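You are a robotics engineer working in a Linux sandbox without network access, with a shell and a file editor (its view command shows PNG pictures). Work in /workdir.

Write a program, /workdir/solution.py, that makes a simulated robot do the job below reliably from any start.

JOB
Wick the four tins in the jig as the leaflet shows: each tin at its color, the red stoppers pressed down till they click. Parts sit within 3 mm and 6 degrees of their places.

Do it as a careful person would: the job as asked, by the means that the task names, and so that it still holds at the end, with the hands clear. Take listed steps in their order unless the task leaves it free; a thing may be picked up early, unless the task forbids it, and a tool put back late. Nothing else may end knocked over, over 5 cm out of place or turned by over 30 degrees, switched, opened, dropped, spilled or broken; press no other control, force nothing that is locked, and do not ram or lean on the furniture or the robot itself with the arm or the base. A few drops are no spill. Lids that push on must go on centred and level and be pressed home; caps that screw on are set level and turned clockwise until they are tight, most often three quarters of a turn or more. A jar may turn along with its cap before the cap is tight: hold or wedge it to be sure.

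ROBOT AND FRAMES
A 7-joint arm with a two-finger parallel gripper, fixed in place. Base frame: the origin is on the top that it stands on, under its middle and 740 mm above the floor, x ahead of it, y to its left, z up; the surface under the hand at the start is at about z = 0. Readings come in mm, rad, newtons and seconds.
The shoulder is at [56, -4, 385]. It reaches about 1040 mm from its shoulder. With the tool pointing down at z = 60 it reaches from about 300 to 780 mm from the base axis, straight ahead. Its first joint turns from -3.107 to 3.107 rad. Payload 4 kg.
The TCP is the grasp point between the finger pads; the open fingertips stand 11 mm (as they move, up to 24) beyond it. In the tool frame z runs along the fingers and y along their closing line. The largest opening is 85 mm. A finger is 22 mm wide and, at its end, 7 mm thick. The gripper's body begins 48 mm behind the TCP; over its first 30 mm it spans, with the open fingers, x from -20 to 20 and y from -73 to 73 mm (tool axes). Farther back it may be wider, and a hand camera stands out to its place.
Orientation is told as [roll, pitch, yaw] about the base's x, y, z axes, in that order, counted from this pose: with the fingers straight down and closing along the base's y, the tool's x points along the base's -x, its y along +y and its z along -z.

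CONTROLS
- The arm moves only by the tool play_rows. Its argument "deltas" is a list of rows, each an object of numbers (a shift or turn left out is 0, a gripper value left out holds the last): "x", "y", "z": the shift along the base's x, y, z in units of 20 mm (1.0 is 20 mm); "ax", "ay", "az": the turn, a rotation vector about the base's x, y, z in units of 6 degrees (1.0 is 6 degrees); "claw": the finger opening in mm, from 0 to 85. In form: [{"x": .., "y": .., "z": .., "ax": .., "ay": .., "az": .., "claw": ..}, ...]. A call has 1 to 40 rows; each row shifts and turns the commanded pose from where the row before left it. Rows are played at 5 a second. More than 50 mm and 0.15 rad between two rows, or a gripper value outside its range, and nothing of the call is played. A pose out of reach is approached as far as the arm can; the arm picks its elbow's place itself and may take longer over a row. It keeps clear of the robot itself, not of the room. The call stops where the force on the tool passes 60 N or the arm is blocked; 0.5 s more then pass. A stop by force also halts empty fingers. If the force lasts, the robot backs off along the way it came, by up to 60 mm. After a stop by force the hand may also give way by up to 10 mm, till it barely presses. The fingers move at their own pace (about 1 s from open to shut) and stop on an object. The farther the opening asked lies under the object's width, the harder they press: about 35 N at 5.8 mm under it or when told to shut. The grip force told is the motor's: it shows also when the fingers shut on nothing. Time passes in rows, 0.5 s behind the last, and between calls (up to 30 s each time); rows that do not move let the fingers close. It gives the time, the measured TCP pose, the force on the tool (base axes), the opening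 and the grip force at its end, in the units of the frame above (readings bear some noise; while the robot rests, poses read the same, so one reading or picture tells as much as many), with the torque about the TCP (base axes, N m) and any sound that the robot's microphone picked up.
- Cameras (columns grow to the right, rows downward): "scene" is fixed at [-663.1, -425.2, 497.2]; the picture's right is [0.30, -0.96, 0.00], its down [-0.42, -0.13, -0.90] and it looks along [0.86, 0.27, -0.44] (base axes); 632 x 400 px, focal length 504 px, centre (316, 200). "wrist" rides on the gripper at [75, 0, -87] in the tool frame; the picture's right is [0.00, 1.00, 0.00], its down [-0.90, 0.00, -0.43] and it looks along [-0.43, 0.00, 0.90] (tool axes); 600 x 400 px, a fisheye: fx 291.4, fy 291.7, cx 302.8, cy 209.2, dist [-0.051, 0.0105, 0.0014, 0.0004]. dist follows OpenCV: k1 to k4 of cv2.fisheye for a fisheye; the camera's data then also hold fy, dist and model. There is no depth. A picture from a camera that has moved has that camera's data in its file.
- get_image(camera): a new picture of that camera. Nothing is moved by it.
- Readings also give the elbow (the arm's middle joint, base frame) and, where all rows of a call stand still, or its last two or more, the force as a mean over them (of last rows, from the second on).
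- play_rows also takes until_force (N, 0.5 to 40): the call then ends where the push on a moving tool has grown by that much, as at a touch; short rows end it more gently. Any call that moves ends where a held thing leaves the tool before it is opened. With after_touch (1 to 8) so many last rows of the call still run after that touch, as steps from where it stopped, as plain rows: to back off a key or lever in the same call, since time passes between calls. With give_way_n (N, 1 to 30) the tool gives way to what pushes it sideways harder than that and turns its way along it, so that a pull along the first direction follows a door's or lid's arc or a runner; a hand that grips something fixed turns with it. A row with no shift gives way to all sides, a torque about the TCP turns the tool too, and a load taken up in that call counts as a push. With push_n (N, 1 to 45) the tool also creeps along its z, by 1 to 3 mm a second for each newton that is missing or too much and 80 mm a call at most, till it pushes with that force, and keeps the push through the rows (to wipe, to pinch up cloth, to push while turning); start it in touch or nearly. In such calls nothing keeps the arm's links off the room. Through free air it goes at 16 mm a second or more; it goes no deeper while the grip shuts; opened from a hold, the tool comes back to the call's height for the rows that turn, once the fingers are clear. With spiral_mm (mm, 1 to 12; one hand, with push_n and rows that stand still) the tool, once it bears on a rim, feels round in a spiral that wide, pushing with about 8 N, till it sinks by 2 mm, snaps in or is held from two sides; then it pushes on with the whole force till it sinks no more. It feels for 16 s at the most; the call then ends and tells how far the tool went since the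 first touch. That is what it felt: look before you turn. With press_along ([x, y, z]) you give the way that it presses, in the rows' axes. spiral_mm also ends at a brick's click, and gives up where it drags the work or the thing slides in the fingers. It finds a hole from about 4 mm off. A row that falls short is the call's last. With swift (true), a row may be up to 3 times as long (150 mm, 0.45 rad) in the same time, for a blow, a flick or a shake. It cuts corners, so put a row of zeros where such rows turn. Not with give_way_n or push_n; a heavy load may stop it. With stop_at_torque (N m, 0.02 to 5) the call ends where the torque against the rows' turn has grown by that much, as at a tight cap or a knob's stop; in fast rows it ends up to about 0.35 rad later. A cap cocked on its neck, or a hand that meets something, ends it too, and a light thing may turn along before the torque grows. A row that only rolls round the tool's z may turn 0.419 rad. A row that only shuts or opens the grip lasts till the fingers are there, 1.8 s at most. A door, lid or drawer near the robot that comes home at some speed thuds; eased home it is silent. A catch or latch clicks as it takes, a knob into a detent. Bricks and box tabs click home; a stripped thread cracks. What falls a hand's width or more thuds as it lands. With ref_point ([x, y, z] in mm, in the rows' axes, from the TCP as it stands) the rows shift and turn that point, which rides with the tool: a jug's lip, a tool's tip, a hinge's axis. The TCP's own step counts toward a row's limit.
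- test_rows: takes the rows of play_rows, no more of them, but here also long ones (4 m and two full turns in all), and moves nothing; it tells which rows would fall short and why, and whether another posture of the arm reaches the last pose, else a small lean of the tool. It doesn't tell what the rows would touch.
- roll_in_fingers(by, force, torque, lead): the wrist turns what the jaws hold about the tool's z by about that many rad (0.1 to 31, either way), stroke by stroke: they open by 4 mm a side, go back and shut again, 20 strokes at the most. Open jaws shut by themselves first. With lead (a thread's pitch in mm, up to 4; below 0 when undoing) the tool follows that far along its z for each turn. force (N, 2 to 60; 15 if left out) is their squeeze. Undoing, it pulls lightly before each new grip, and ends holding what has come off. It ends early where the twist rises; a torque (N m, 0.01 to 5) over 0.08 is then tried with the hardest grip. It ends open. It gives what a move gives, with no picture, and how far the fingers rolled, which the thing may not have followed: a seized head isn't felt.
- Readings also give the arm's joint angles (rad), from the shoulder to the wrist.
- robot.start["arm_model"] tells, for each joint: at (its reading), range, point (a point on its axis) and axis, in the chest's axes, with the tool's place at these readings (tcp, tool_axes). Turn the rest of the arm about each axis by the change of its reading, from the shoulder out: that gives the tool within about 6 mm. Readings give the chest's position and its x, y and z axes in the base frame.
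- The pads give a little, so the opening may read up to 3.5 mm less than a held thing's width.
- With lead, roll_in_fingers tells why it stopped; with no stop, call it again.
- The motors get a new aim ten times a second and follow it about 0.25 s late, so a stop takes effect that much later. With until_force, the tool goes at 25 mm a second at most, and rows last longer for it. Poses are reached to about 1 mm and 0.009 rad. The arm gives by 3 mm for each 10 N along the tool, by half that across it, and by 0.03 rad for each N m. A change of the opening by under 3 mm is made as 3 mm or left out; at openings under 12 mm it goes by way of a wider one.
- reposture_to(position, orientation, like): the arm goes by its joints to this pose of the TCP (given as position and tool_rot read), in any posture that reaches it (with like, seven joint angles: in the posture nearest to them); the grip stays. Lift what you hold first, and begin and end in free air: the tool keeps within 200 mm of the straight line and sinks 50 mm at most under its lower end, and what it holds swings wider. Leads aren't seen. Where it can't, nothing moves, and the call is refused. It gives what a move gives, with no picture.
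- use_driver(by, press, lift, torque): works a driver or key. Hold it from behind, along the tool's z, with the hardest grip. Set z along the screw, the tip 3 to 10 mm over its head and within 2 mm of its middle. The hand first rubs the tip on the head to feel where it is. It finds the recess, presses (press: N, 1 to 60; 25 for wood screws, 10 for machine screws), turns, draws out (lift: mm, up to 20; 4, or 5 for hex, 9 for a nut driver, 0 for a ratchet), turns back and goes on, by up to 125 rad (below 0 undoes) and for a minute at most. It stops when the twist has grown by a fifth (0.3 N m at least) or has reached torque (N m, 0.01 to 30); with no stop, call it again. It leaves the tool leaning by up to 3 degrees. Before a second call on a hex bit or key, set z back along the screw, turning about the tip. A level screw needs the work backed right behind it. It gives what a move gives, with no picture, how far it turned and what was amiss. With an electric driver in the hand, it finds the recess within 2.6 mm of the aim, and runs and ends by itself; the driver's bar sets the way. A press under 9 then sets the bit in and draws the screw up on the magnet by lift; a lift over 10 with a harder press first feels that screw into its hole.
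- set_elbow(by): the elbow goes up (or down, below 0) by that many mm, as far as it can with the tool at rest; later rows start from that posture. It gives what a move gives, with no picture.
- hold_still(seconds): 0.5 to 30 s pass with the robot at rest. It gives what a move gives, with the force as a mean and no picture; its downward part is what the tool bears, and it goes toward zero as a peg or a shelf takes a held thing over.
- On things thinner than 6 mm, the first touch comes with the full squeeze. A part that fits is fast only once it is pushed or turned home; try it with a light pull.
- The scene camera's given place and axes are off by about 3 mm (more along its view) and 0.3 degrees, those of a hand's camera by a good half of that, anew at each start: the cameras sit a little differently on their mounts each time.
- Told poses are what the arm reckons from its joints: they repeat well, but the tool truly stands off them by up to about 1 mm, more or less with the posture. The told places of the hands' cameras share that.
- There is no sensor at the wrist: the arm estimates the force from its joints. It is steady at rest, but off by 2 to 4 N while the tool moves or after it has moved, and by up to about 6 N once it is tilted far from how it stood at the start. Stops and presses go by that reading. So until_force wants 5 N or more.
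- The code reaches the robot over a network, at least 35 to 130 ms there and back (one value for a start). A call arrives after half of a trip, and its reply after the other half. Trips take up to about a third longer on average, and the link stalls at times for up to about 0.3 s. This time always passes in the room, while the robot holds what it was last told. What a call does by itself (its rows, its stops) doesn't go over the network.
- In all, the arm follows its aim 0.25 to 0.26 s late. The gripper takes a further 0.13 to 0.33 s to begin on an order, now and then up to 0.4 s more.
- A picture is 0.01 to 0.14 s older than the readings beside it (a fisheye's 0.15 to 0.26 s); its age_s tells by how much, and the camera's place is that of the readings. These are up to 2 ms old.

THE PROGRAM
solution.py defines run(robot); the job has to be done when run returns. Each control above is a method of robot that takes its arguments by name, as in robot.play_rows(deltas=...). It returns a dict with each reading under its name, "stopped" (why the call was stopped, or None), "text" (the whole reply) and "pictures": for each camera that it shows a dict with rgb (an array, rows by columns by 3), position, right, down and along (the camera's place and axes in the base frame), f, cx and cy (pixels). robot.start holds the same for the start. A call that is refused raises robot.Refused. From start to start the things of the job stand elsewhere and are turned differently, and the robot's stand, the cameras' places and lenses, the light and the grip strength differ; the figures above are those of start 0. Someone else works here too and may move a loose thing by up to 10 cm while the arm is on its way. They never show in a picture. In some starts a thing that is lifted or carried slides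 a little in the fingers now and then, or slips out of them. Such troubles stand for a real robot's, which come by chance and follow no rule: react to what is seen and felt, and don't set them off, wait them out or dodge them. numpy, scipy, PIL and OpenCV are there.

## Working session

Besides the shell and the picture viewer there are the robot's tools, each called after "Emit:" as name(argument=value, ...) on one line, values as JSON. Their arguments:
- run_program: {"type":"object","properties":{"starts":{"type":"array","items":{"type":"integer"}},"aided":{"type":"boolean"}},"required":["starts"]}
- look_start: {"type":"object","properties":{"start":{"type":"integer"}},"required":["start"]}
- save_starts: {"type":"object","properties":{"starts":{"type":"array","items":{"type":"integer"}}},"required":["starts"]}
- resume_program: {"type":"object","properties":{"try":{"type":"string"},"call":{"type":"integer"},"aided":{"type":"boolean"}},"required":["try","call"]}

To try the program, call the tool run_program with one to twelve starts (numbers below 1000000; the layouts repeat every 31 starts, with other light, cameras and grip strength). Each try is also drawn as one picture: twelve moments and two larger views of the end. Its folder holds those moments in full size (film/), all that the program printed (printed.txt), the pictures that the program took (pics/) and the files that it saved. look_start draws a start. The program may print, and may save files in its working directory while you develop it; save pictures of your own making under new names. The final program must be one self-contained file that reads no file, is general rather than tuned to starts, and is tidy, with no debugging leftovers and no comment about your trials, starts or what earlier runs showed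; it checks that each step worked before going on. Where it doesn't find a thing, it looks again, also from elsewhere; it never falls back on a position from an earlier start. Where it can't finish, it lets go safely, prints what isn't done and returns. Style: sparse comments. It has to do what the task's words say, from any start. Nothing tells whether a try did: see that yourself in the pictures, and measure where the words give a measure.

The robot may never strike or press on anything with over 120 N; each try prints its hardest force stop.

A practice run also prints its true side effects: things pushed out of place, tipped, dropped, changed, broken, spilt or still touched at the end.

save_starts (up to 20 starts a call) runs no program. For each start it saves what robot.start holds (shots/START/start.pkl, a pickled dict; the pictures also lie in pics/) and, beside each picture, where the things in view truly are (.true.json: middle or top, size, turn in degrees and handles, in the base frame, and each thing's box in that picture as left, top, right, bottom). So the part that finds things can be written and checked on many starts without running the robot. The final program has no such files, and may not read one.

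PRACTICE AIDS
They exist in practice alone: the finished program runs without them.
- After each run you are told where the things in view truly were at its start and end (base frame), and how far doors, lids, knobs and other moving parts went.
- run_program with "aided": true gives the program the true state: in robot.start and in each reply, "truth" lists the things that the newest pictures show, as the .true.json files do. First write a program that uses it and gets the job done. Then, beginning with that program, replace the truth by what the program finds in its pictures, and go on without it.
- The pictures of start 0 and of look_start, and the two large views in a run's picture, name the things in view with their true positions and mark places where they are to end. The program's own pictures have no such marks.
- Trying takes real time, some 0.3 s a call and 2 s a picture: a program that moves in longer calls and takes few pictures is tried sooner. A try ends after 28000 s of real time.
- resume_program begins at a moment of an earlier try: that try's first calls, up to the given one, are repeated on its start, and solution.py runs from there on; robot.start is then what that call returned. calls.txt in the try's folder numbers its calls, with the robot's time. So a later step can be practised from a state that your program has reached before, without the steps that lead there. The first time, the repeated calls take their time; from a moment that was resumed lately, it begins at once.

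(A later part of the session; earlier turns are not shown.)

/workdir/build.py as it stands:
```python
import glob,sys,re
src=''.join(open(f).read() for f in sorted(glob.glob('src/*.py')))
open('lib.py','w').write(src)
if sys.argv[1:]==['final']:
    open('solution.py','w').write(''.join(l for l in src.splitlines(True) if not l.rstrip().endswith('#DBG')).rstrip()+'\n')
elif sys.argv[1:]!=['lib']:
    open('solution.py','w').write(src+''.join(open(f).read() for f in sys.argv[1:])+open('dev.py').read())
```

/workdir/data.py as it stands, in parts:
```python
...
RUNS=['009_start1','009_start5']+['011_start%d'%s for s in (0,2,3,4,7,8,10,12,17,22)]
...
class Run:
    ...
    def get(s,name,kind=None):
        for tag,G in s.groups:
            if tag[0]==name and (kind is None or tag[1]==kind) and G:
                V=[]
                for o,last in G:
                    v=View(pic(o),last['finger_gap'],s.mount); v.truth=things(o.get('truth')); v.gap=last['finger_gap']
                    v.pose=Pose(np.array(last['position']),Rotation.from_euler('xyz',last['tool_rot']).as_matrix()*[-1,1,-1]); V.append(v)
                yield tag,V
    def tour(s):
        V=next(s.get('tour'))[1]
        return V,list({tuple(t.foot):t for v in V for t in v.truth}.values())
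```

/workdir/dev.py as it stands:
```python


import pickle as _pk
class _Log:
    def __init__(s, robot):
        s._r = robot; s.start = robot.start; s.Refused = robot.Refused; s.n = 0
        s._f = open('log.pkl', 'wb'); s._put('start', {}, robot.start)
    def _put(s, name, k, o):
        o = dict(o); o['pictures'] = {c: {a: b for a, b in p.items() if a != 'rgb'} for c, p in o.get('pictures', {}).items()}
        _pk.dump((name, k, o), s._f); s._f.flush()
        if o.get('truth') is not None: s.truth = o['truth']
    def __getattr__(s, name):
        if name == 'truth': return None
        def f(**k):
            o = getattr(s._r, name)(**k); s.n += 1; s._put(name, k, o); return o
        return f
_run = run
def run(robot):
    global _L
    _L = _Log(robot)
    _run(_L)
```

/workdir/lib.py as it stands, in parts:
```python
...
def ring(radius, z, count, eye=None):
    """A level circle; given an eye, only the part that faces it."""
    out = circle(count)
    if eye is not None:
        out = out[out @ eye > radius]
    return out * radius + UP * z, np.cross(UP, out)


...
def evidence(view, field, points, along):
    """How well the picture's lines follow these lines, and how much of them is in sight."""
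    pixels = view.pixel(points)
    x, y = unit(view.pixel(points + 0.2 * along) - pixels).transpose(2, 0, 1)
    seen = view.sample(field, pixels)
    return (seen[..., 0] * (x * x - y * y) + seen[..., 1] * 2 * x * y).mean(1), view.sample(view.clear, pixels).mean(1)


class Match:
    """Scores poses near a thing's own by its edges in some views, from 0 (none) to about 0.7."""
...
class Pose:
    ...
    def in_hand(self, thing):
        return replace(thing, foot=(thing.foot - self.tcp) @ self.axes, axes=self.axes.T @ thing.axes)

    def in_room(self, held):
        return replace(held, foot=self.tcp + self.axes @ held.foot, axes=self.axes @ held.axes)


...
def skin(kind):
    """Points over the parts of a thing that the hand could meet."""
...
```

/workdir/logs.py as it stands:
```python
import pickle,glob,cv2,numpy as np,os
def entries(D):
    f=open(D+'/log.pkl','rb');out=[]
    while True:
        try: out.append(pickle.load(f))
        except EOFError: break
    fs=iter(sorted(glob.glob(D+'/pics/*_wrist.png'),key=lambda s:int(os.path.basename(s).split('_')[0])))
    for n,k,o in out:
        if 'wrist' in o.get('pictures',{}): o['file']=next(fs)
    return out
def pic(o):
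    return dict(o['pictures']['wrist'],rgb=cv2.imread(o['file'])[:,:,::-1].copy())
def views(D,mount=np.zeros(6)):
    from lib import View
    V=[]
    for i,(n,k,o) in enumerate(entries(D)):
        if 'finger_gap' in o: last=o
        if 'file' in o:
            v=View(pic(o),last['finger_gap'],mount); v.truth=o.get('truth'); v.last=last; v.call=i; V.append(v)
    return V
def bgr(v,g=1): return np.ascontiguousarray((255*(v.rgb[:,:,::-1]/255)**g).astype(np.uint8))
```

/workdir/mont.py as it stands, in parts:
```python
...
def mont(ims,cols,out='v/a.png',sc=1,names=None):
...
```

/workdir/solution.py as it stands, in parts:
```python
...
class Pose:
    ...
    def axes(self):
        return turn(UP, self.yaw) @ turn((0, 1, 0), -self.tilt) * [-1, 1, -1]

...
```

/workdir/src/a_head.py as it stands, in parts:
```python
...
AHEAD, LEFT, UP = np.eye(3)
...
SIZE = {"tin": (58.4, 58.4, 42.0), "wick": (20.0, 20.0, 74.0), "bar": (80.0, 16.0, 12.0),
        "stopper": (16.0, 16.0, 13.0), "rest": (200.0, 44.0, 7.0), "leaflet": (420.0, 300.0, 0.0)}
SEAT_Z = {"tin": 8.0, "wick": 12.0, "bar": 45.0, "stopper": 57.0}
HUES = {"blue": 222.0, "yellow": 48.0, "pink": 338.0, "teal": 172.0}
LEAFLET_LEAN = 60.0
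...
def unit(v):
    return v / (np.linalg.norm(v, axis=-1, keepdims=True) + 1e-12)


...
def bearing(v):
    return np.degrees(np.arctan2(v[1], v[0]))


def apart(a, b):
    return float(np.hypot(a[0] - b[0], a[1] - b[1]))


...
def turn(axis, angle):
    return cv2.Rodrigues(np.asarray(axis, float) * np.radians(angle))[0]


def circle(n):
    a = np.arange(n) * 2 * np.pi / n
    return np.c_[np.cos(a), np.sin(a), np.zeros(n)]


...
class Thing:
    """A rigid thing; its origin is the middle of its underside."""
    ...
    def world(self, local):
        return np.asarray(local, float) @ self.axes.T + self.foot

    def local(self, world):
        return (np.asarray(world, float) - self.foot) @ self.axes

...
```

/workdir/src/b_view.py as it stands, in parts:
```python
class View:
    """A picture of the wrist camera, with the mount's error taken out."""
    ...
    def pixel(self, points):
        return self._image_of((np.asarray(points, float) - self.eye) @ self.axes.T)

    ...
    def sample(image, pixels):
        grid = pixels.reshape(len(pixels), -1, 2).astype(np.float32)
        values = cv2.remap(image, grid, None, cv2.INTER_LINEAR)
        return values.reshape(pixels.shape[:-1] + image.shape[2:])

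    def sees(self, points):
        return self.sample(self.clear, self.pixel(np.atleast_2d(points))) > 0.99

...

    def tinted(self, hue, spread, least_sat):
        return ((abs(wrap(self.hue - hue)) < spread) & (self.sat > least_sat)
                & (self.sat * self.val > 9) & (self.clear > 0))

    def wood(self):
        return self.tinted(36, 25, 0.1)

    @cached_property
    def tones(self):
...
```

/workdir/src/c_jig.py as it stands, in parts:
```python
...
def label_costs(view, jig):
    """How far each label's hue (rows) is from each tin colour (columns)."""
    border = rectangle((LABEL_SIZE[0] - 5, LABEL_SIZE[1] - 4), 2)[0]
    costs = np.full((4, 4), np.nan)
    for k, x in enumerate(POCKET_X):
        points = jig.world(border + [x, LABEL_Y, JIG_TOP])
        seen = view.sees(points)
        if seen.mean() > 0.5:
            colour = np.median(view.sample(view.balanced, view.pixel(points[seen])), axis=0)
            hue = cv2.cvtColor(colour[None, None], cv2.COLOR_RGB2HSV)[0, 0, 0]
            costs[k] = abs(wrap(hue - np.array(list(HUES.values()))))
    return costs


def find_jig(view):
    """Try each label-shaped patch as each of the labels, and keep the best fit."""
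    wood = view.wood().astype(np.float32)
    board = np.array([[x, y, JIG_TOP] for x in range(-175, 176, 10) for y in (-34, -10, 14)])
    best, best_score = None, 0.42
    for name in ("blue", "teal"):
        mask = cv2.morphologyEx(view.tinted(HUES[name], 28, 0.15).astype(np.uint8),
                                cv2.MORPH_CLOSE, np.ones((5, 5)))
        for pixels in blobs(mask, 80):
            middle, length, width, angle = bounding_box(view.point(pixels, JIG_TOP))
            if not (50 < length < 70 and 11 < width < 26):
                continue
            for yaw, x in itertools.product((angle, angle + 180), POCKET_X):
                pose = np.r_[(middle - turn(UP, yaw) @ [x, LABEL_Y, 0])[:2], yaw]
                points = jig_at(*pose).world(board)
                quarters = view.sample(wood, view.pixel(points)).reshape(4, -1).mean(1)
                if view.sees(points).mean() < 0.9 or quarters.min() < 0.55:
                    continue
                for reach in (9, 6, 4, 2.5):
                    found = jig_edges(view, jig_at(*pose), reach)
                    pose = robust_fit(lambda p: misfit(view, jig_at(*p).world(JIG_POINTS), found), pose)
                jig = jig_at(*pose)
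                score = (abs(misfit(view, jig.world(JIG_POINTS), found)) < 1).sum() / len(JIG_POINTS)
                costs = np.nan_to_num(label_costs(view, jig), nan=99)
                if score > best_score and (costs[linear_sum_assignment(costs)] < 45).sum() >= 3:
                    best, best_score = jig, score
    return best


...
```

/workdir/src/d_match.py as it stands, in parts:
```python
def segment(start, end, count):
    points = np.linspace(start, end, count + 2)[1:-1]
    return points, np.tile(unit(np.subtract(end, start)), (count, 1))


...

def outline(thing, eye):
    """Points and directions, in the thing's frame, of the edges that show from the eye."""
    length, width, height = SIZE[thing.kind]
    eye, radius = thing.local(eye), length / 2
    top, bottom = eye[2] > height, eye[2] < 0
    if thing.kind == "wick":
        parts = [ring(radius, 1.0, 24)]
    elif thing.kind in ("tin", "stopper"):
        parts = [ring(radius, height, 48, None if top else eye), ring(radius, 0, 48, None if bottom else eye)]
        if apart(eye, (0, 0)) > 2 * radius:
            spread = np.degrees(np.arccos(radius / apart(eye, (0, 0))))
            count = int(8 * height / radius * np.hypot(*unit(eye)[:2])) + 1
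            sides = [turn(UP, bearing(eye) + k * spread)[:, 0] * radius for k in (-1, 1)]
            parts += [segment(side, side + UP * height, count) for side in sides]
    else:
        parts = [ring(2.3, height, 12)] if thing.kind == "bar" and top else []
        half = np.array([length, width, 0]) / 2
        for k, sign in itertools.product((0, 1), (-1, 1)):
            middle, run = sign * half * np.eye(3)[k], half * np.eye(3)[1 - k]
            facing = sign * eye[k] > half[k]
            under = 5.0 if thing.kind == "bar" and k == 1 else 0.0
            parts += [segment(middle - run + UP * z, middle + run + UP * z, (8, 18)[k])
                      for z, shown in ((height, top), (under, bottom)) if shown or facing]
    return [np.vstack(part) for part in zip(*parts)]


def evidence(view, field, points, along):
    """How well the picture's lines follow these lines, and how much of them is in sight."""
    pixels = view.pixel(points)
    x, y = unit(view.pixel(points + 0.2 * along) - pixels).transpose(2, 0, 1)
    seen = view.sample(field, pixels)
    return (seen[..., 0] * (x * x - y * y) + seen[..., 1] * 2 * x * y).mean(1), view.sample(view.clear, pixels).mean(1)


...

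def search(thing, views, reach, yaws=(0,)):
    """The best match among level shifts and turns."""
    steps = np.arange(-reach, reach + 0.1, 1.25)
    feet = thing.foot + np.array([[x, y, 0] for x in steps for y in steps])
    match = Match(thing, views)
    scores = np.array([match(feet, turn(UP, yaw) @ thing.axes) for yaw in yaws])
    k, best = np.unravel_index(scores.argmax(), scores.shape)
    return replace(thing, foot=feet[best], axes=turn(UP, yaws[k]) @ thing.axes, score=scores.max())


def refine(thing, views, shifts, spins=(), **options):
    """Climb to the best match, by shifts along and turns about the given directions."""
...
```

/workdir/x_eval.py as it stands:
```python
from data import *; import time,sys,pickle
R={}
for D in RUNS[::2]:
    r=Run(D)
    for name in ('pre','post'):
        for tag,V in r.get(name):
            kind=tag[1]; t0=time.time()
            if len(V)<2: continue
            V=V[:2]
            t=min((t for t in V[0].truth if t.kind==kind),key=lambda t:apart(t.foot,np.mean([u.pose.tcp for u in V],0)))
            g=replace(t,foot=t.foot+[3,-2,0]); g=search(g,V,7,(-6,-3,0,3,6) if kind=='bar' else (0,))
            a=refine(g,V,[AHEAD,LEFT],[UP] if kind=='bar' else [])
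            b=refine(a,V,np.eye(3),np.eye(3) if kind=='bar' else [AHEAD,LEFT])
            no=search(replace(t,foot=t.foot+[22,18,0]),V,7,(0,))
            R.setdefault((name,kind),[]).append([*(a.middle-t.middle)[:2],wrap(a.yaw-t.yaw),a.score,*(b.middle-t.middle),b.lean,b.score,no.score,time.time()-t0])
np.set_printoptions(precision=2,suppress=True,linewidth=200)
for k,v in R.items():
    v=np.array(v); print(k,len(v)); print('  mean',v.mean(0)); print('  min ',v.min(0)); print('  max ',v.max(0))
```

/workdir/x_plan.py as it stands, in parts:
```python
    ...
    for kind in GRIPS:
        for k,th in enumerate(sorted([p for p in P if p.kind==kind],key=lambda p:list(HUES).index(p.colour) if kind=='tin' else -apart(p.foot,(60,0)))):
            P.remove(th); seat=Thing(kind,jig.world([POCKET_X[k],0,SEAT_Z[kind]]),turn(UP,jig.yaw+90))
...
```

```bash
cd /workdir
sed -i 's/ring(radius, 1.0, 24)/ring(radius, 1.7, 24)/' src/d_match.py
cat > x_eval2.py <<'E'
from data import *; import time,sys,pickle; from mont import mont
R={}; ims=[]
for D in RUNS:
    r=Run(D); ref={}
    for name in ('at','shut','lift','over'):
        for tag,V in r.get(name):
            kind=tag[1]; V=V[:1]; v=V[0]; P=v.pose
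            t=min((t for t in v.truth if t.kind==kind),key=lambda t:np.linalg.norm(t.middle-P.tcp),default=None)
            if t is None or apart(t.middle,P.tcp)>35: continue
            X=turn(UP,P.yaw)
            if name=='at':
                g=search(replace(t,foot=t.foot+[2,-1,0]),V,5); a=b=refine(g,V,[AHEAD,LEFT],[UP] if kind=='bar' else [])
                h=P.in_hand(a); h.foot[1]=0; ref[tag[1:]]=h
                e=(a.middle-t.middle)@X; R.setdefault((name,kind),[]).append([*e[:2],a.score])
            else:
                g=P.in_room(ref[tag[1:]])
                a=refine(g,V,X.T[:2],[UP] if kind=='bar' else [])
                b=refine(a,V,X.T,[UP,X[:,1]] if kind=='bar' else [X[:,1]])
                R.setdefault((name,kind),[]).append([*((a.middle-g.middle)@X)[:2],a.score,*((b.middle-g.middle)@X),b.lean,b.score,*((t.middle-g.middle)@X)])
            if name=='over' and tag[2]==1 and D in RUNS[1:7]:
                im=cv2.resize(bgr(v,.7)[130:330,220:390],None,fx=1.7,fy=1.7,interpolation=cv2.INTER_CUBIC); w=b.world(outline(b,v.eye)[0])
                for p,s in zip(v.pixel(w),v.sees(w)): cv2.circle(im,tuple(((p-[220,130]+.5)*1.7).astype(int)),0,(0,255,0) if s else (255,0,0),2)
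                ims.append(im)
np.set_printoptions(precision=1,suppress=True,linewidth=200,formatter={'float':lambda x:'%5.2f'%x})
for k,v in sorted(R.items(),key=lambda k:k[0][1]):
    if k[0]!='shut': v=np.array(v); print(k,len(v)); print('  mean',v.mean(0)); print('  min ',v.min(0)); print('  max ',v.max(0))
mont([ims[i] for k in (2,3) for i in range(k,len(ims),4)][:12],6)
E
python3 build.py lib; time python3 x_eval2.py
```

```text
('at', 'bar') 41
  mean [ 0.59  0.50  0.69]
  min  [-0.54 -1.29  0.60]
  max  [ 3.36  1.26  0.74]
('lift', 'bar') 41
  mean [-0.06  0.43  0.57  0.81  0.41 -1.03  1.12  0.58 -0.68  0.08  0.11]
  min  [-1.74 -0.32  0.50 -1.54 -0.41 -4.06  0.02  0.51 -3.28 -0.96 -1.20]
  max  [ 0.67  1.14  0.62  3.91  1.17  0.48  3.66  0.64  0.36  1.19  0.70]
('over', 'bar') 41
  mean [ 0.14  0.41  0.51  1.34  0.42 -1.46  1.29  0.53 -0.58  0.09  0.10]
  min  [-1.37 -0.47  0.46 -0.68 -0.32 -3.31  0.12  0.47 -2.89 -0.53 -1.01]
  max  [ 1.21  1.13  0.60  4.65  1.13  0.23  3.26  0.61  0.65  1.06  3.29]
('at', 'stopper') 29
  mean [ 0.16  0.39  0.66]
  min  [-0.92 -0.86  0.61]
  max  [ 1.42  1.44  0.72]
('lift', 'stopper') 29
  mean [ 0.58 -0.26  0.43  4.53 -0.13 -5.82  4.37  0.49 -0.13 -0.01 -0.47]
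  min  [-0.32 -2.52  0.32 -0.10 -2.42 -8.83  1.18  0.39 -1.15 -0.97 -1.30]
  max  [ 1.26  2.81  0.52  7.39  2.56 -0.20  8.92  0.56  1.14  0.65  0.60]
('over', 'stopper') 29
  mean [ 0.63 -0.10  0.36  4.59  0.36 -5.89  4.84  0.44  0.01  0.02 -0.38]
  min  [-0.28 -1.84  0.25  1.34 -2.00 -8.75  0.92  0.30 -1.51 -0.62 -0.90]
  max  [ 1.57  3.02  0.45  7.31  2.99 -0.67  9.70  0.51  0.95  0.46  0.30]
('at', 'tin') 48
  mean [ 0.73  0.52  0.62]
  min  [-0.39 -0.50  0.50]
  max  [ 1.82  1.55  0.68]
('lift', 'tin') 48
  mean [ 0.15  0.31  0.59  0.98  0.38 -1.44  1.62  0.65 -0.72 -0.17  0.06]
  min  [-1.45 -0.53  0.44  0.12 -0.45 -3.23  0.23  0.59 -2.26 -1.33 -1.39]
  max  [ 0.95  1.60  0.66  2.40  1.30 -0.29  2.52  0.68  0.54  1.10  0.71]
('over', 'tin') 48
  mean [-0.02  0.39  0.60  0.51  0.46 -1.11  1.02  0.63 -0.69 -0.14 -0.08]
  min  [-1.28 -0.48  0.49 -0.61 -0.32 -3.35  0.03  0.58 -2.69 -1.24 -1.90]
  max  [ 1.18  1.23  0.66  1.68  1.14 -0.05  2.16  0.67  0.88  1.02  0.70]
('at', 'wick') 49
  mean [ 0.21  0.40  0.64]
  min  [-1.29 -0.30  0.44]
  max  [ 1.40  1.29  0.78]
('lift', 'wick') 48
  mean [-0.01  0.25  0.53 -0.56  0.25  0.75  0.90  0.54 -0.33 -0.08  0.17]
  min  [-1.02 -0.54  0.34 -3.34 -0.54 -4.02  0.00  0.34 -1.91 -1.02 -0.30]
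  max  [ 1.14  1.47  0.70  2.73  1.51  5.00  5.84  0.71  0.93  0.95  0.80]
('over', 'wick') 48
  mean [ 0.22  0.24  0.51  0.43  0.25 -1.39  1.15  0.52 -0.24 -0.09  0.15]
  min  [-0.50 -0.73  0.32 -7.68 -0.73 -8.43  0.02  0.32 -1.35 -1.08 -0.30]
  max  [ 1.10  1.04  0.67  2.46  1.04  0.18 16.64  0.67  0.99  0.66  0.70]
real	1m33.949s
user	1m41.442s
sys	0m3.463s
```

View /workdir/v/a.png

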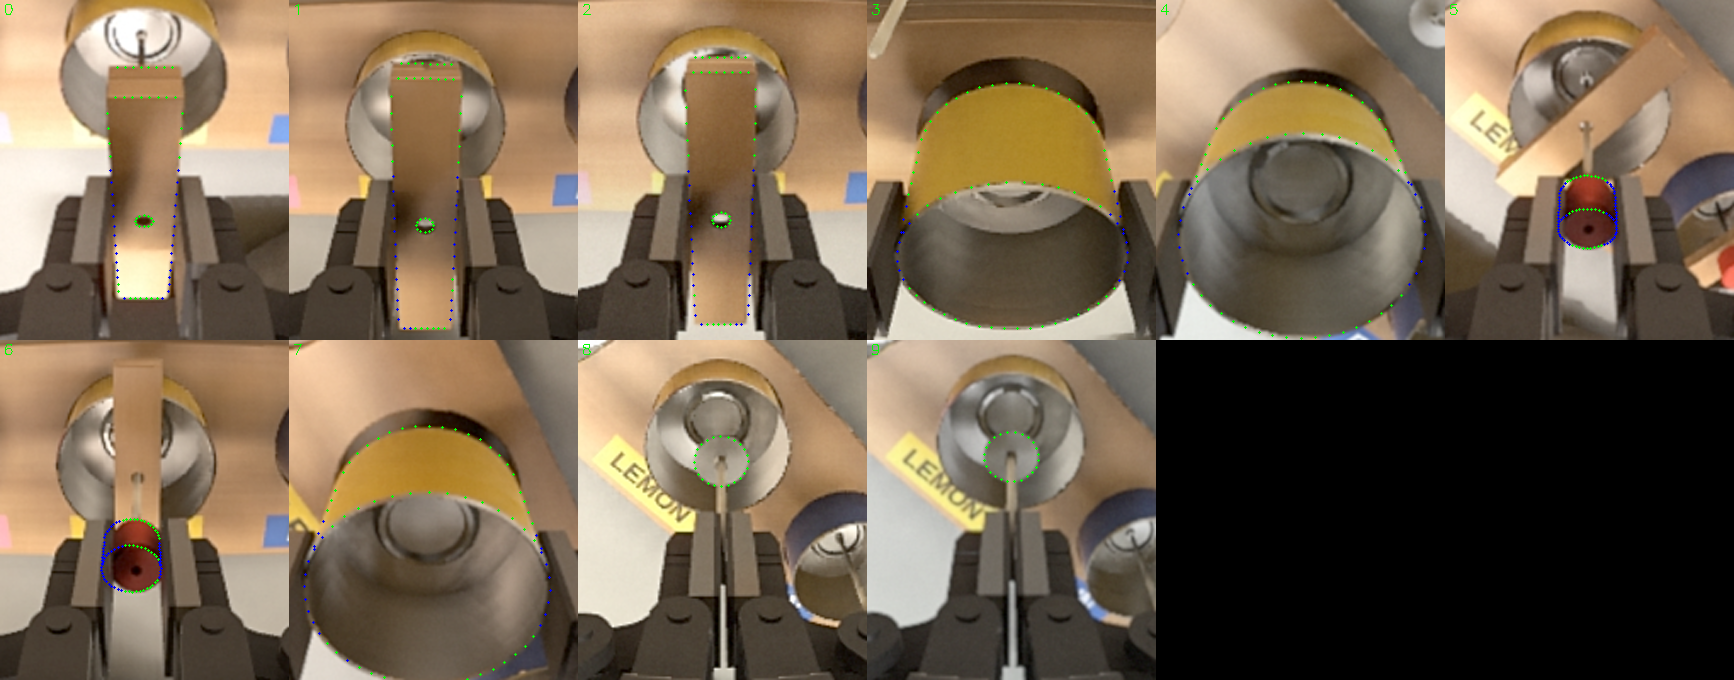

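```bash
cd /workdir
cat > x1.py <<'E'
from data import *
for D in RUNS:
    r=Run(D); ref={}
    for name in ('shut','lift','over'):
        for tag,V in r.get(name):
            kind=tag[1]; V=V[:1]; v=V[0]; P=v.pose
            t=min((t for t in v.truth if t.kind==kind),key=lambda t:np.linalg.norm(t.middle-P.tcp),default=None)
            if t is None or apart(t.middle,P.tcp)>35: continue
            ac=unit(np.cross(P.axes[:,1],t.middle-v.eye)); C=Pose(v.eye,v.axes.T)
            g=t if name=='shut' else C.in_room(ref[tag[1:]][0])
            ds=np.arange(-10,10,.1); sc=Match(g,V)(g.foot+ds[:,None]*ac,g.axes); d=ds[sc.argmax()]
            if name=='shut': ref[tag[1:]]=C.in_hand(replace(g,foot=g.foot+d*ac)),P.in_hand(t)
            elif abs(d)>.6 or abs(P.in_hand(t).middle-ref[tag[1:]][1].middle).max()>1.9 or t.t['tilt']>0: print(D,tag,round(d,1),round(sc.max(),2),(P.in_hand(t).middle-ref[tag[1:]][1].middle).round(1),t.t['tilt'])
E
python3 x1.py
```

```text
009_start1 ('lift', 'tin', 0) -0.9 0.51 [ 0.4 -0.1 -0.3] 0
009_start1 ('lift', 'wick', 1) 0.7 0.56 [0.2 0.3 0. ] 0
009_start1 ('lift', 'stopper', 1) -0.7 0.3 [-0.1 -0.1  0.5] 0
009_start1 ('lift', 'stopper', 3) -1.1 0.35 [-0.3  0.2  1.1] 0
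009_start1 ('over', 'tin', 0) -0.6 0.6 [ 0.  -0.4 -0. ] 0
009_start1 ('over', 'tin', 2) 0.2 0.58 [ 0.  -0.2 -0.1] 1
009_start1 ('over', 'wick', 1) 0.4 0.48 [-0.1  0.6  0.1] 1
009_start1 ('over', 'bar', 0) -1.2 0.46 [ 0.4 -0.4 -3.3] 0
009_start1 ('over', 'stopper', 1) -0.9 0.26 [-0.5 -0.3  0.9] 0
009_start5 ('lift', 'stopper', 0) -0.7 0.37 [-0.7 -0.9  0.5] 0
009_start5 ('lift', 'stopper', 1) -0.7 0.35 [0.3 0.6 0.7] 0
009_start5 ('lift', 'stopper', 3) -1.4 0.34 [-0.9 -0.8  0.5] 0
009_start5 ('over', 'wick', 0) -0.1 0.5 [-0.3 -0.2  0.1] 1
009_start5 ('over', 'bar', 2) -0.1 0.43 [ 0.7 -0.7 -0.2] 1
009_start5 ('over', 'stopper', 1) -0.7 0.28 [-0.4  0.6  0. ] 0
009_start5 ('over', 'stopper', 2) -1.2 0.34 [-0.2 -0.3  0.5] 1
011_start0 ('lift', 'tin', 3) -0.7 0.58 [-0.4 -0.2  0.2] 0
011_start0 ('lift', 'stopper', 2) -0.4 0.3 [ 0.2 -0.1  0.1] 1
011_start0 ('lift', 'stopper', 3) -1.1 0.23 [-0.2 -0.8  0. ] 0
011_start0 ('over', 'stopper', 0) -1.2 0.26 [-0.7 -0.1  0.3] 0
011_start0 ('over', 'stopper', 2) -1.1 0.35 [-0.7  0.5  0.1] 1
011_start0 ('over', 'stopper', 3) -1.2 0.24 [ 0.  -0.8  0.3] 0
011_start3 ('lift', 'tin', 3) -0.7 0.51 [-0.1  0.3 -0.1] 0
011_start3 ('over', 'tin', 3) -0.7 0.56 [0.8 0.8 0.3] 0
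011_start4 ('lift', 'tin', 3) -0.6 0.53 [-0.2 -1.  -0.3] 0
011_start4 ('lift', 'stopper', 2) -5.5 0.37 [-0.1 -0.2  0.2] 0
011_start4 ('over', 'tin', 3) -0.6 0.54 [ 0.2 -0.6  0.3] 0
011_start4 ('over', 'stopper', 2) -5.6 0.26 [-0.6 -0.5  0.8] 0
011_start7 ('lift', 'tin', 3) -1.0 0.57 [ 0.1 -0.  -0.2] 0
011_start7 ('lift', 'wick', 0) -0.6 0.41 [ 0.1  0.2 -0.5] 0
011_start7 ('lift', 'wick', 1) -0.6 0.56 [0.5 0.5 0.1] 0
011_start7 ('lift', 'bar', 3) 0.7 0.5 [ 1.7  0.4 -0.9] 0
011_start7 ('lift', 'stopper', 0) -5.4 0.35 [-0.3 -0.5  0.9] 0
011_start7 ('lift', 'stopper', 2) -1.6 0.33 [0.2 0.6 0.2] 0
011_start7 ('lift', 'stopper', 3) -1.4 0.26 [ 1.  -0.2  1.1] 0
011_start7 ('over', 'tin', 3) -0.7 0.62 [-0.8 -0.1 -0.1] 0
011_start7 ('over', 'wick', 0) -0.6 0.5 [-0.1  0.4 -0.3] 0
011_start7 ('over', 'wick', 3) -0.6 0.48 [-0.4 -0.2  0.2] 0
011_start7 ('over', 'stopper', 0) -5.6 0.3 [-0.6  0.   0.3] 0
011_start7 ('over', 'stopper', 3) -0.8 0.31 [0.7 0.1 0.3] 0
011_start8 ('lift', 'stopper', 0) -0.6 0.34 [ 0.1 -0.3  0.4] 0
011_start10 ('lift', 'tin', 0) -1.2 0.55 [0.7 0.  0.2] 0
011_start10 ('lift', 'tin', 3) -0.9 0.46 [0.  0.5 0.1] 0
011_start10 ('over', 'tin', 0) -1.0 0.52 [ 0.5  0.6 -0.1] 0
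011_start12 ('lift', 'wick', 1) 0.8 0.31 [-1.  -0.3  0.2] 0
011_start12 ('lift', 'stopper', 1) -0.8 0.28 [-0.2 -0.4  0. ] 0
011_start12 ('over', 'tin', 1) -0.0 0.55 [-1.  -0.6  0.4] 1
011_start12 ('over', 'stopper', 1) -0.9 0.27 [-0.5 -0.3  0.3] 0
011_start17 ('over', 'tin', 0) 0.7 0.56 [-0.2 -0.1  0.4] 0
011_start22 ('lift', 'tin', 2) -0.6 0.54 [-0.3 -0.1  0.1] 0
011_start22 ('lift', 'bar', 3) 0.9 0.57 [0.6 0.  0.9] 0
011_start22 ('lift', 'stopper', 0) -1.2 0.29 [0.5 0.2 0.9] 0
011_start22 ('lift', 'stopper', 2) -0.6 0.33 [-0.7  0.4  0.7] 0
011_start22 ('over', 'tin', 0) 0.2 0.48 [-1.2  0.   2. ] 0
011_start22 ('over', 'bar', 3) 0.8 0.48 [0.5 0.5 0.7] 0
011_start22 ('over', 'stopper', 0) -1.4 0.25 [-0.1  0.5  0.6] 0
011_start22 ('over', 'stopper', 1) -1.3 0.27 [0.4 0.4 0.5] 0
```

```bash
cd /workdir && cat > x1.py <<'E'
from data import *
acc={}
for D in RUNS[::2]:
    r=Run(D)
    for name in ('pre','at'):
      for kind in ('tin','stopper','bar'):
        for tag,V in r.get(name,kind):
            V=V[:2]
            t=min((t for t in V[0].truth if t.kind==kind),key=lambda t:apart(t.foot,np.mean([u.pose.tcp for u in V],0)))
            if apart(t.foot,V[0].pose.tcp)>70 or name=='at' and apart(t.foot,V[0].pose.tcp)>5: continue
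            a=refine(t,V,[AHEAD,LEFT]); R,_,h=SIZE[kind]; R/=2
            for v in V:
                for part,r0,z0,eye in (('top',R,h,None),('bot',R,0,a.local(v.eye)),('hole',2,h,None)):
                    if (kind=='bar' and part!='hole') or (kind=='tin' and part=='hole'): continue
                    if eye is not None and apart(eye,(0,0))<2*R: continue
                    S=[[evidence(v,v.borders,a.world(p)[None],al@a.axes.T)[0][0] for dr in np.arange(-1,1.01,.2) for p,al in [ring(r0+dr,z0+dz,48,eye)]] for dz in np.arange(-2,2.01,.25)]
                    acc.setdefault((kind,part,name),[]).append(S)
for k,S in sorted(acc.items()):
    S=np.mean(S,0); i,j=np.unravel_index(S.argmax(),S.shape); print(k,'dz',-2+.25*i,'dr',round(-1+.2*j,1),S.max().round(2),S[8,5].round(2))
E
python3 x1.py
```

```text
('bar', 'hole', 'at') dz 0.0 dr 0.2 0.81 0.8
('bar', 'hole', 'pre') dz 0.0 dr 0.6 0.73 0.68
('stopper', 'bot', 'at') dz 0.5 dr -0.4 0.88 0.82
('stopper', 'bot', 'pre') dz 1.25 dr -0.4 0.91 0.89
('stopper', 'hole', 'at') dz 0.5 dr -0.4 0.72 0.64
('stopper', 'hole', 'pre') dz 0.25 dr 0.2 0.64 0.62
('stopper', 'top', 'at') dz -0.75 dr -0.2 0.81 0.77
('stopper', 'top', 'pre') dz -1.25 dr -0.4 0.84 0.83
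('tin', 'bot', 'at') dz 2.0 dr 0.0 0.78 0.73
('tin', 'bot', 'pre') dz 1.5 dr -0.4 0.71 0.67
('tin', 'top', 'at') dz -0.75 dr 0.2 0.74 0.73
('tin', 'top', 'pre') dz -0.5 dr 0.2 0.78 0.77
```

```bash
cd /workdir && python3 - <<'E'
p='src/d_match.py'; s=open(p).read()
s='''# Radius and heights of the round parts' lower and upper edges; radius of a hole on top and below.
EDGES = {"tin": (29.2, 1.5, 41.5), "stopper": (7.7, 0.6, 12.4)}
HOLES = {"bar": (2.3, 5.0), "stopper": (1.7, 4.5)}


'''+s
a=s.index('def outline'); b=s.index('def evidence')
s=s[:a]+'''def outline(thing, eye):
    """Points and directions, in the thing's frame, of the edges that show from the eye."""
    length, width, height = SIZE[thing.kind]
    eye = thing.local(eye)
    top, bottom = eye[2] > height, eye[2] < 0
    parts = []
    if thing.kind in HOLES and (top or bottom):
        parts.append(ring(HOLES[thing.kind][bottom.item()], height if top else BAR_FEET * (thing.kind == "bar"), 18))
    if thing.kind == "wick":
        parts.append(ring(length / 2, 1.7, 24))
    elif thing.kind in EDGES:
        radius, low, high = EDGES[thing.kind]
        parts += [ring(radius, high, 48, None if top else eye), ring(radius, low, 48, None if bottom else eye)]
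        if apart(eye, UP) > 2 * radius:
            spread = np.degrees(np.arccos(radius / apart(eye, UP)))
            count = int(8 * height / radius * apart(unit(eye), UP)) + 1
            sides = [turn(UP, bearing(eye) + k * spread)[:, 0] * radius for k in (-1, 1)]
            parts += [segment(side, side + UP * height, count) for side in sides]
    else:
        half = np.array([length, width, 0]) / 2
        for k, sign in itertools.product((0, 1), (-1, 1)):
            middle, run = sign * half * np.eye(3)[k], half * np.eye(3)[1 - k]
            under = BAR_FEET * (thing.kind == "bar" and k == 1)
            parts += [segment(middle - run + UP * z, middle + run + UP * z, max(8, int(2.9 * half[1 - k] ** 0.5)))
                      for z, shown in ((height, top), (under, bottom)) if shown or sign * eye[k] > half[k]]
    return [np.vstack(part) for part in zip(*parts)]


'''+s[b:]
s=s.replace("def search(thing, views, reach, yaws=(0,)):","def search(thing, views, reach, yaws=(0,), step=1.25):").replace("reach + 0.1, 1.25)","reach + 0.1, step)")
open(p,'w').write(s)
p='src/a_head.py'; s=open(p).read()
s=s.replace('SEAT_Z =','BAR_FEET = 5.0\nSEAT_Z =')
open(p,'w').write(s)
p='src/b_view.py'; s=open(p).read()
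s=s.replace('''        grid = pixels.reshape(len(pixels), -1, 2).astype(np.float32)
        values = cv2.remap(image, grid, None, cv2.INTER_LINEAR)
''','''        grid = pixels.reshape(len(pixels), -1, 2).astype(np.float32)
        values = np.concatenate([cv2.remap(image, grid[k:k + 30000], None, cv2.INTER_LINEAR)
                                 for k in range(0, len(grid), 30000)])
''')
s=s.replace('''    def tinted(self, hue, spread, least_sat):
        return''','''    def tinted(self, colour):
        hue, spread, least_sat = TINTS[colour]
        return''')
s=s.replace('''    def wood(self):
        return self.tinted(36, 25, 0.1)

''','')
s=s.replace("& (self.clear > 0))\n\n    @cached","& (self.clear > 0)).astype(np.float32)\n\n    @cached")
open(p,'w').write(s)
p='src/a_head.py'; s=open(p).read()
s=s.replace('HUES = {"blue": 222.0, "yellow": 48.0, "pink": 338.0, "teal": 172.0}','''TIN_COLOURS = ("blue", "yellow", "pink", "teal")
# Hue, its spread and the least saturation.
TINTS = {"blue": (228, 28, 0.15), "yellow": (52, 20, 0.35), "pink": (335, 30, 0.18), "teal": (174, 28, 0.15),
         "red": (2, 14, 0.42), "wood": (36, 25, 0.1)}''')
open(p,'w').write(s)
p='src/c_jig.py'; s=open(p).read()
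s=s.replace("np.array(list(HUES.values()))","np.array([TINTS[name][0] for name in TIN_COLOURS])").replace('view.wood().astype(np.float32)','view.tinted("wood")')
s=s.replace('''cv2.morphologyEx(view.tinted(HUES[name], 28, 0.15).astype(np.uint8),
                                cv2.MORPH_CLOSE, np.ones((5, 5)))''','cv2.morphologyEx(view.tinted(name), cv2.MORPH_CLOSE, np.ones((5, 5)))')
open(p,'w').write(s)
E
cat > src/e_scan.py <<'E'
class Scan:
    """Finds things on a grid of places round the jig, from several views at once."""
    STEP = 2.0

    def __init__(self, views, jig):
        self.views, self.jig = views, jig
        xs, ys = np.meshgrid(np.arange(-470, 471, self.STEP), np.arange(-380, 341, self.STEP))
        self.grid = jig.world(np.dstack([xs, ys, 0 * xs]))

    def share(self, images, z):
        """The mean of one image for each view, at each place of the grid lifted to height z."""
        total = sight = 0
        for view, image in zip(self.views, images):
            pixels = view.pixel(self.grid + UP * z)
            total, sight = total + view.sample(image, pixels), sight + view.sample(view.clear, pixels)
        return total / (sight + 0.5)

    def tinted(self, colour, z):
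        return self.share([view.tinted(colour) for view in self.views], z)

    def peaks(self, response, spacing, count, least):
        tops = (response == ndimage.maximum_filter(response, int(spacing / self.STEP))) & (response > least)
        return [tuple(cell) for cell in np.argwhere(tops)[np.argsort(-response[tops])[:count]]]

    def round_guesses(self, kind, colour, floor):
        length, _, height = SIZE[kind]
        response = cv2.GaussianBlur(self.tinted(colour, floor + 7), (0, 0), length / 4 / self.STEP)
        return [Thing(kind, self.grid[cell] + UP * floor, colour=colour)
                for cell in self.peaks(response, length, 3 if kind == "tin" else 10, 0.08)]

    def board_guesses(self, kind, floor, known):
        length, width, height = SIZE[kind]
        wood = self.tinted("wood", floor + height)
        for thing in known:
            if thing.kind in ("jig", "rest"):
                points = skin(thing.kind)
                local = thing.local(self.grid)[..., :2]
                wood[((local > points.min(0)[:2] - 2) & (local < points.max(0)[:2] + 2)).all(2)] = 0.3
        steps = np.arange(-length / 2 - 12, length / 2 + 13, self.STEP)
        yaws, responses = range(0, 180, 6), []
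        for yaw in yaws:
            beyond = (abs(np.dstack(np.meshgrid(steps, steps)) @ turn(UP, yaw)[:2, :2]) - [length / 2, width / 2]).max(2)
            inside, border = beyond < 0, abs(beyond - 6) < 3
            responses.append(cv2.filter2D(wood, -1, inside / inside.sum() - border / border.sum()))
        best = np.argmax(responses, 0)
        return [Thing(kind, self.grid[cell] + UP * floor, turn(UP, self.jig.yaw + yaws[best[cell]]), "wood")
                for cell in self.peaks(np.max(responses, 0), 1.5 * width, 3 if kind == "rest" else 12, 0.15)]

    def wick_guesses(self):
        rod, along = segment(UP * 14, UP * 78, 7)
        response = np.zeros(self.grid.shape[:2])
        sight = response + 1
        for view in self.views:
            near = np.linalg.norm(self.grid - view.eye, axis=2) < 450
            found, seen = evidence(view, view.streaks, self.grid[near][:, None] + rod, along)
            response[near] += found
            sight[near] += seen
        return [Thing("wick", self.grid[cell], score=(response/sight)[cell]) for cell in self.peaks(response / sight, 20, 24, 0.05)]

    def leaflet(self):
        axes = self.jig.axes @ turn(AHEAD, -LEAFLET_LEAN)
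        guess = Thing("leaflet", self.jig.world([0, -200, 0]) - axes[:, 1] * SIZE["leaflet"][1] / 2, axes)
        return refine(search(guess, self.views, 120, step=2), self.views, [AHEAD, LEFT], [UP])


def nearest_views(views, thing, count=5):
    seeing = [view for view in views if view.sees(thing.middle)[0]] or views
    return sorted(seeing, key=lambda view: np.linalg.norm(view.eye - thing.middle))[:count]


E
cat > x_scan.py <<'E'
from data import *; import time,sys
for D in sys.argv[1:] or RUNS:
    r=Run(D); V,T=r.tour(); t0=time.time(); S=Scan(V,r.jig)
    L=S.leaflet(); L2=refine(L,V,np.eye(3),np.eye(3))
    print(D,'leaf',r.jig.local(L.foot).round(),round(L.score,2),r.jig.local(L2.foot).round(),round(L2.lean,1),round(L2.score,2),end=' ')
    def fit(g,reach,yaws=(0,)):
        W=nearest_views(V,g); return refine(search(g,W,reach,yaws),W,[AHEAD,LEFT]+[UP]*(g.kind=='wick'),[UP] if len(yaws)>1 else [])
    rest=max((fit(g,6,range(-4,5,1)) for g in S.board_guesses('rest',0,[r.jig])),key=lambda t:t.score); print('rest',r.jig.local(rest.foot).round(),round(rest.score,2))
    G={'tin':[(g,fit(g,20)) for c in TIN_COLOURS for g in S.round_guesses('tin',c,0)],'stopper':[(g,fit(g,5)) for g in S.round_guesses('stopper','red',0)],
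       'bar':[(g,fit(g,6,(-6,-3,0,3,6))) for g in S.board_guesses('bar',0,[r.jig,rest])],'wick':[(g,fit(g,2.5)) for g in S.wick_guesses()]}
    o=''
    for k,F in G.items():
        ok=[(g,f) for g,f in F if any(t.kind==k and apart(t.foot,f.foot)<2.5 and t.colour in('',f.colour) for t in T)]; no=[f for g,f in F if not any(f is b for a,b in ok)]
        o+='  %s %d min %.2f off %d bad %.2f%s |'%(k,len(ok),min(f.score for g,f in ok),max(apart(g.foot,f.foot) for g,f in ok),max([f.score for f in no]+[0]),' rank %d'%max(F.index(x) for x in ok) if k!='tin' else '')
    print(o,round(time.time()-t0))
E
sed -i 's/list(HUES)/list(TIN_COLOURS)/' x_plan.py; python3 build.py lib; python3 x_scan.py
```

```text
009_start1 leaf [   0. -283.  130.] 0.64 [   0. -284.  135.] 59.3 0.74 rest [  15. -115.    0.] 0.75
  tin 4 min 0.67 off 8 bad 0.20 |  stopper 4 min 0.65 off 1 bad 0.14 rank 3 |  bar 4 min 0.58 off 2 bad 0.27 rank 3 |  wick 4 min 0.61 off 0 bad 0.30 rank 3 | 15
009_start5 leaf [   0. -283.  130.] 0.62 [   0. -283.  135.] 59.5 0.73 rest [  15. -115.    0.] 0.72
  tin 4 min 0.64 off 11 bad 0.20 |  stopper 4 min 0.59 off 1 bad 0.13 rank 3 |  bar 4 min 0.64 off 2 bad 0.27 rank 3 |  wick 4 min 0.53 off 0 bad 0.33 rank 5 | 15
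011_start0 leaf [ -35. -277.  130.] 0.62 [ -35. -277.  135.] 59.5 0.75 rest [  15. -115.    0.] 0.78
  tin 3 min 0.65 off 10 bad 0.23 |  stopper 4 min 0.68 off 1 bad 0.16 rank 3 |  bar 4 min 0.63 off 1 bad 0.24 rank 3 |  wick 4 min 0.53 off 1 bad 0.30 rank 3 | 13
011_start2 leaf [ -34. -281.  130.] 0.59 [ -34. -281.  135.] 59.4 0.71 rest [  50. -120.    0.] 0.74
  tin 3 min 0.68 off 10 bad 0.17 |  stopper 4 min 0.60 off 1 bad 0.11 rank 3 |  bar 3 min 0.52 off 3 bad 0.58 rank 3 |  wick 4 min 0.54 off 1 bad 0.28 rank 3 | 14
011_start3 leaf [   1. -283.  130.] 0.65 [   0. -283.  135.] 59.5 0.75 rest [  15. -115.    0.] 0.78
  tin 4 min 0.58 off 11 bad 0.20 |  stopper 4 min 0.58 off 1 bad 0.13 rank 3 |  bar 4 min 0.65 off 2 bad 0.30 rank 3 |  wick 4 min 0.49 off 0 bad 0.54 rank 3 | 14
011_start4 leaf [   0. -284.  130.] 0.61 [   0. -283.  135.] 59.8 0.73 rest [  15. -115.    0.] 0.77
  tin 3 min 0.66 off 9 bad 0.20 |  stopper 4 min 0.60 off 1 bad 0.14 rank 3 |  bar 4 min 0.65 off 2 bad 0.21 rank 3 |  wick 4 min 0.55 off 1 bad 0.29 rank 3 | 13
011_start7 leaf [  14. -280.  130.] 0.63 [  14. -280.  135.] 59.5 0.73 rest [  -1. -142.    0.] 0.76
  tin 4 min 0.63 off 9 bad 0.20 |  stopper 4 min 0.65 off 1 bad 0.13 rank 3 |  bar 4 min 0.61 off 1 bad 0.32 rank 3 |  wick 4 min 0.53 off 1 bad 0.51 rank 3 | 13
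011_start8 leaf [   0. -283.  130.] 0.58 [   0. -282.  135.] 60.0 0.69 rest [  15. -115.    0.] 0.74
  tin 3 min 0.67 off 9 bad 0.22 |  stopper 4 min 0.64 off 1 bad 0.12 rank 3 |  bar 4 min 0.55 off 3 bad 0.34 rank 3 |  wick 4 min 0.49 off 1 bad 0.30 rank 3 | 14
011_start10 leaf [  56. -271.  130.] 0.61 [  56. -271.  135.] 59.6 0.73 rest [  15. -115.    0.] 0.78
  tin 3 min 0.70 off 8 bad 0.24 |  stopper 4 min 0.53 off 1 bad 0.19 rank 4 |  bar 4 min 0.63 off 1 bad 0.26 rank 3 |  wick 4 min 0.54 off 0 bad 0.24 rank 3 | 15
011_start12 leaf [  40. -268.  130.] 0.6 [  40. -268.  135.] 59.4 0.7 rest [   9. -138.    0.] 0.73
  tin 4 min 0.58 off 10 bad 0.23 |  stopper 4 min 0.58 off 1 bad 0.19 rank 3 |  bar 4 min 0.63 off 0 bad 0.28 rank 3 |  wick 4 min 0.57 off 0 bad 0.49 rank 3 | 13
011_start17 leaf [   0. -284.  130.] 0.57 [  -0. -283.  135.] 59.8 0.69 rest [  15. -115.    0.] 0.72
  tin 4 min 0.62 off 9 bad 0.17 |  stopper 4 min 0.51 off 1 bad 0.12 rank 3 |  bar 4 min 0.55 off 2 bad 0.23 rank 3 |  wick 4 min 0.50 off 1 bad 0.25 rank 4 | 13
011_start22 leaf [  -0. -283.  130.] 0.64 [  -0. -283.  135.] 59.5 0.74 rest [  15. -115.    0.] 0.75
  tin 4 min 0.68 off 9 bad 0.20 |  stopper 4 min 0.64 off 1 bad 0.14 rank 3 |  bar 4 min 0.58 off 2 bad 0.40 rank 3 |  wick 4 min 0.53 off 0 bad 0.51 rank 4 | 13
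```

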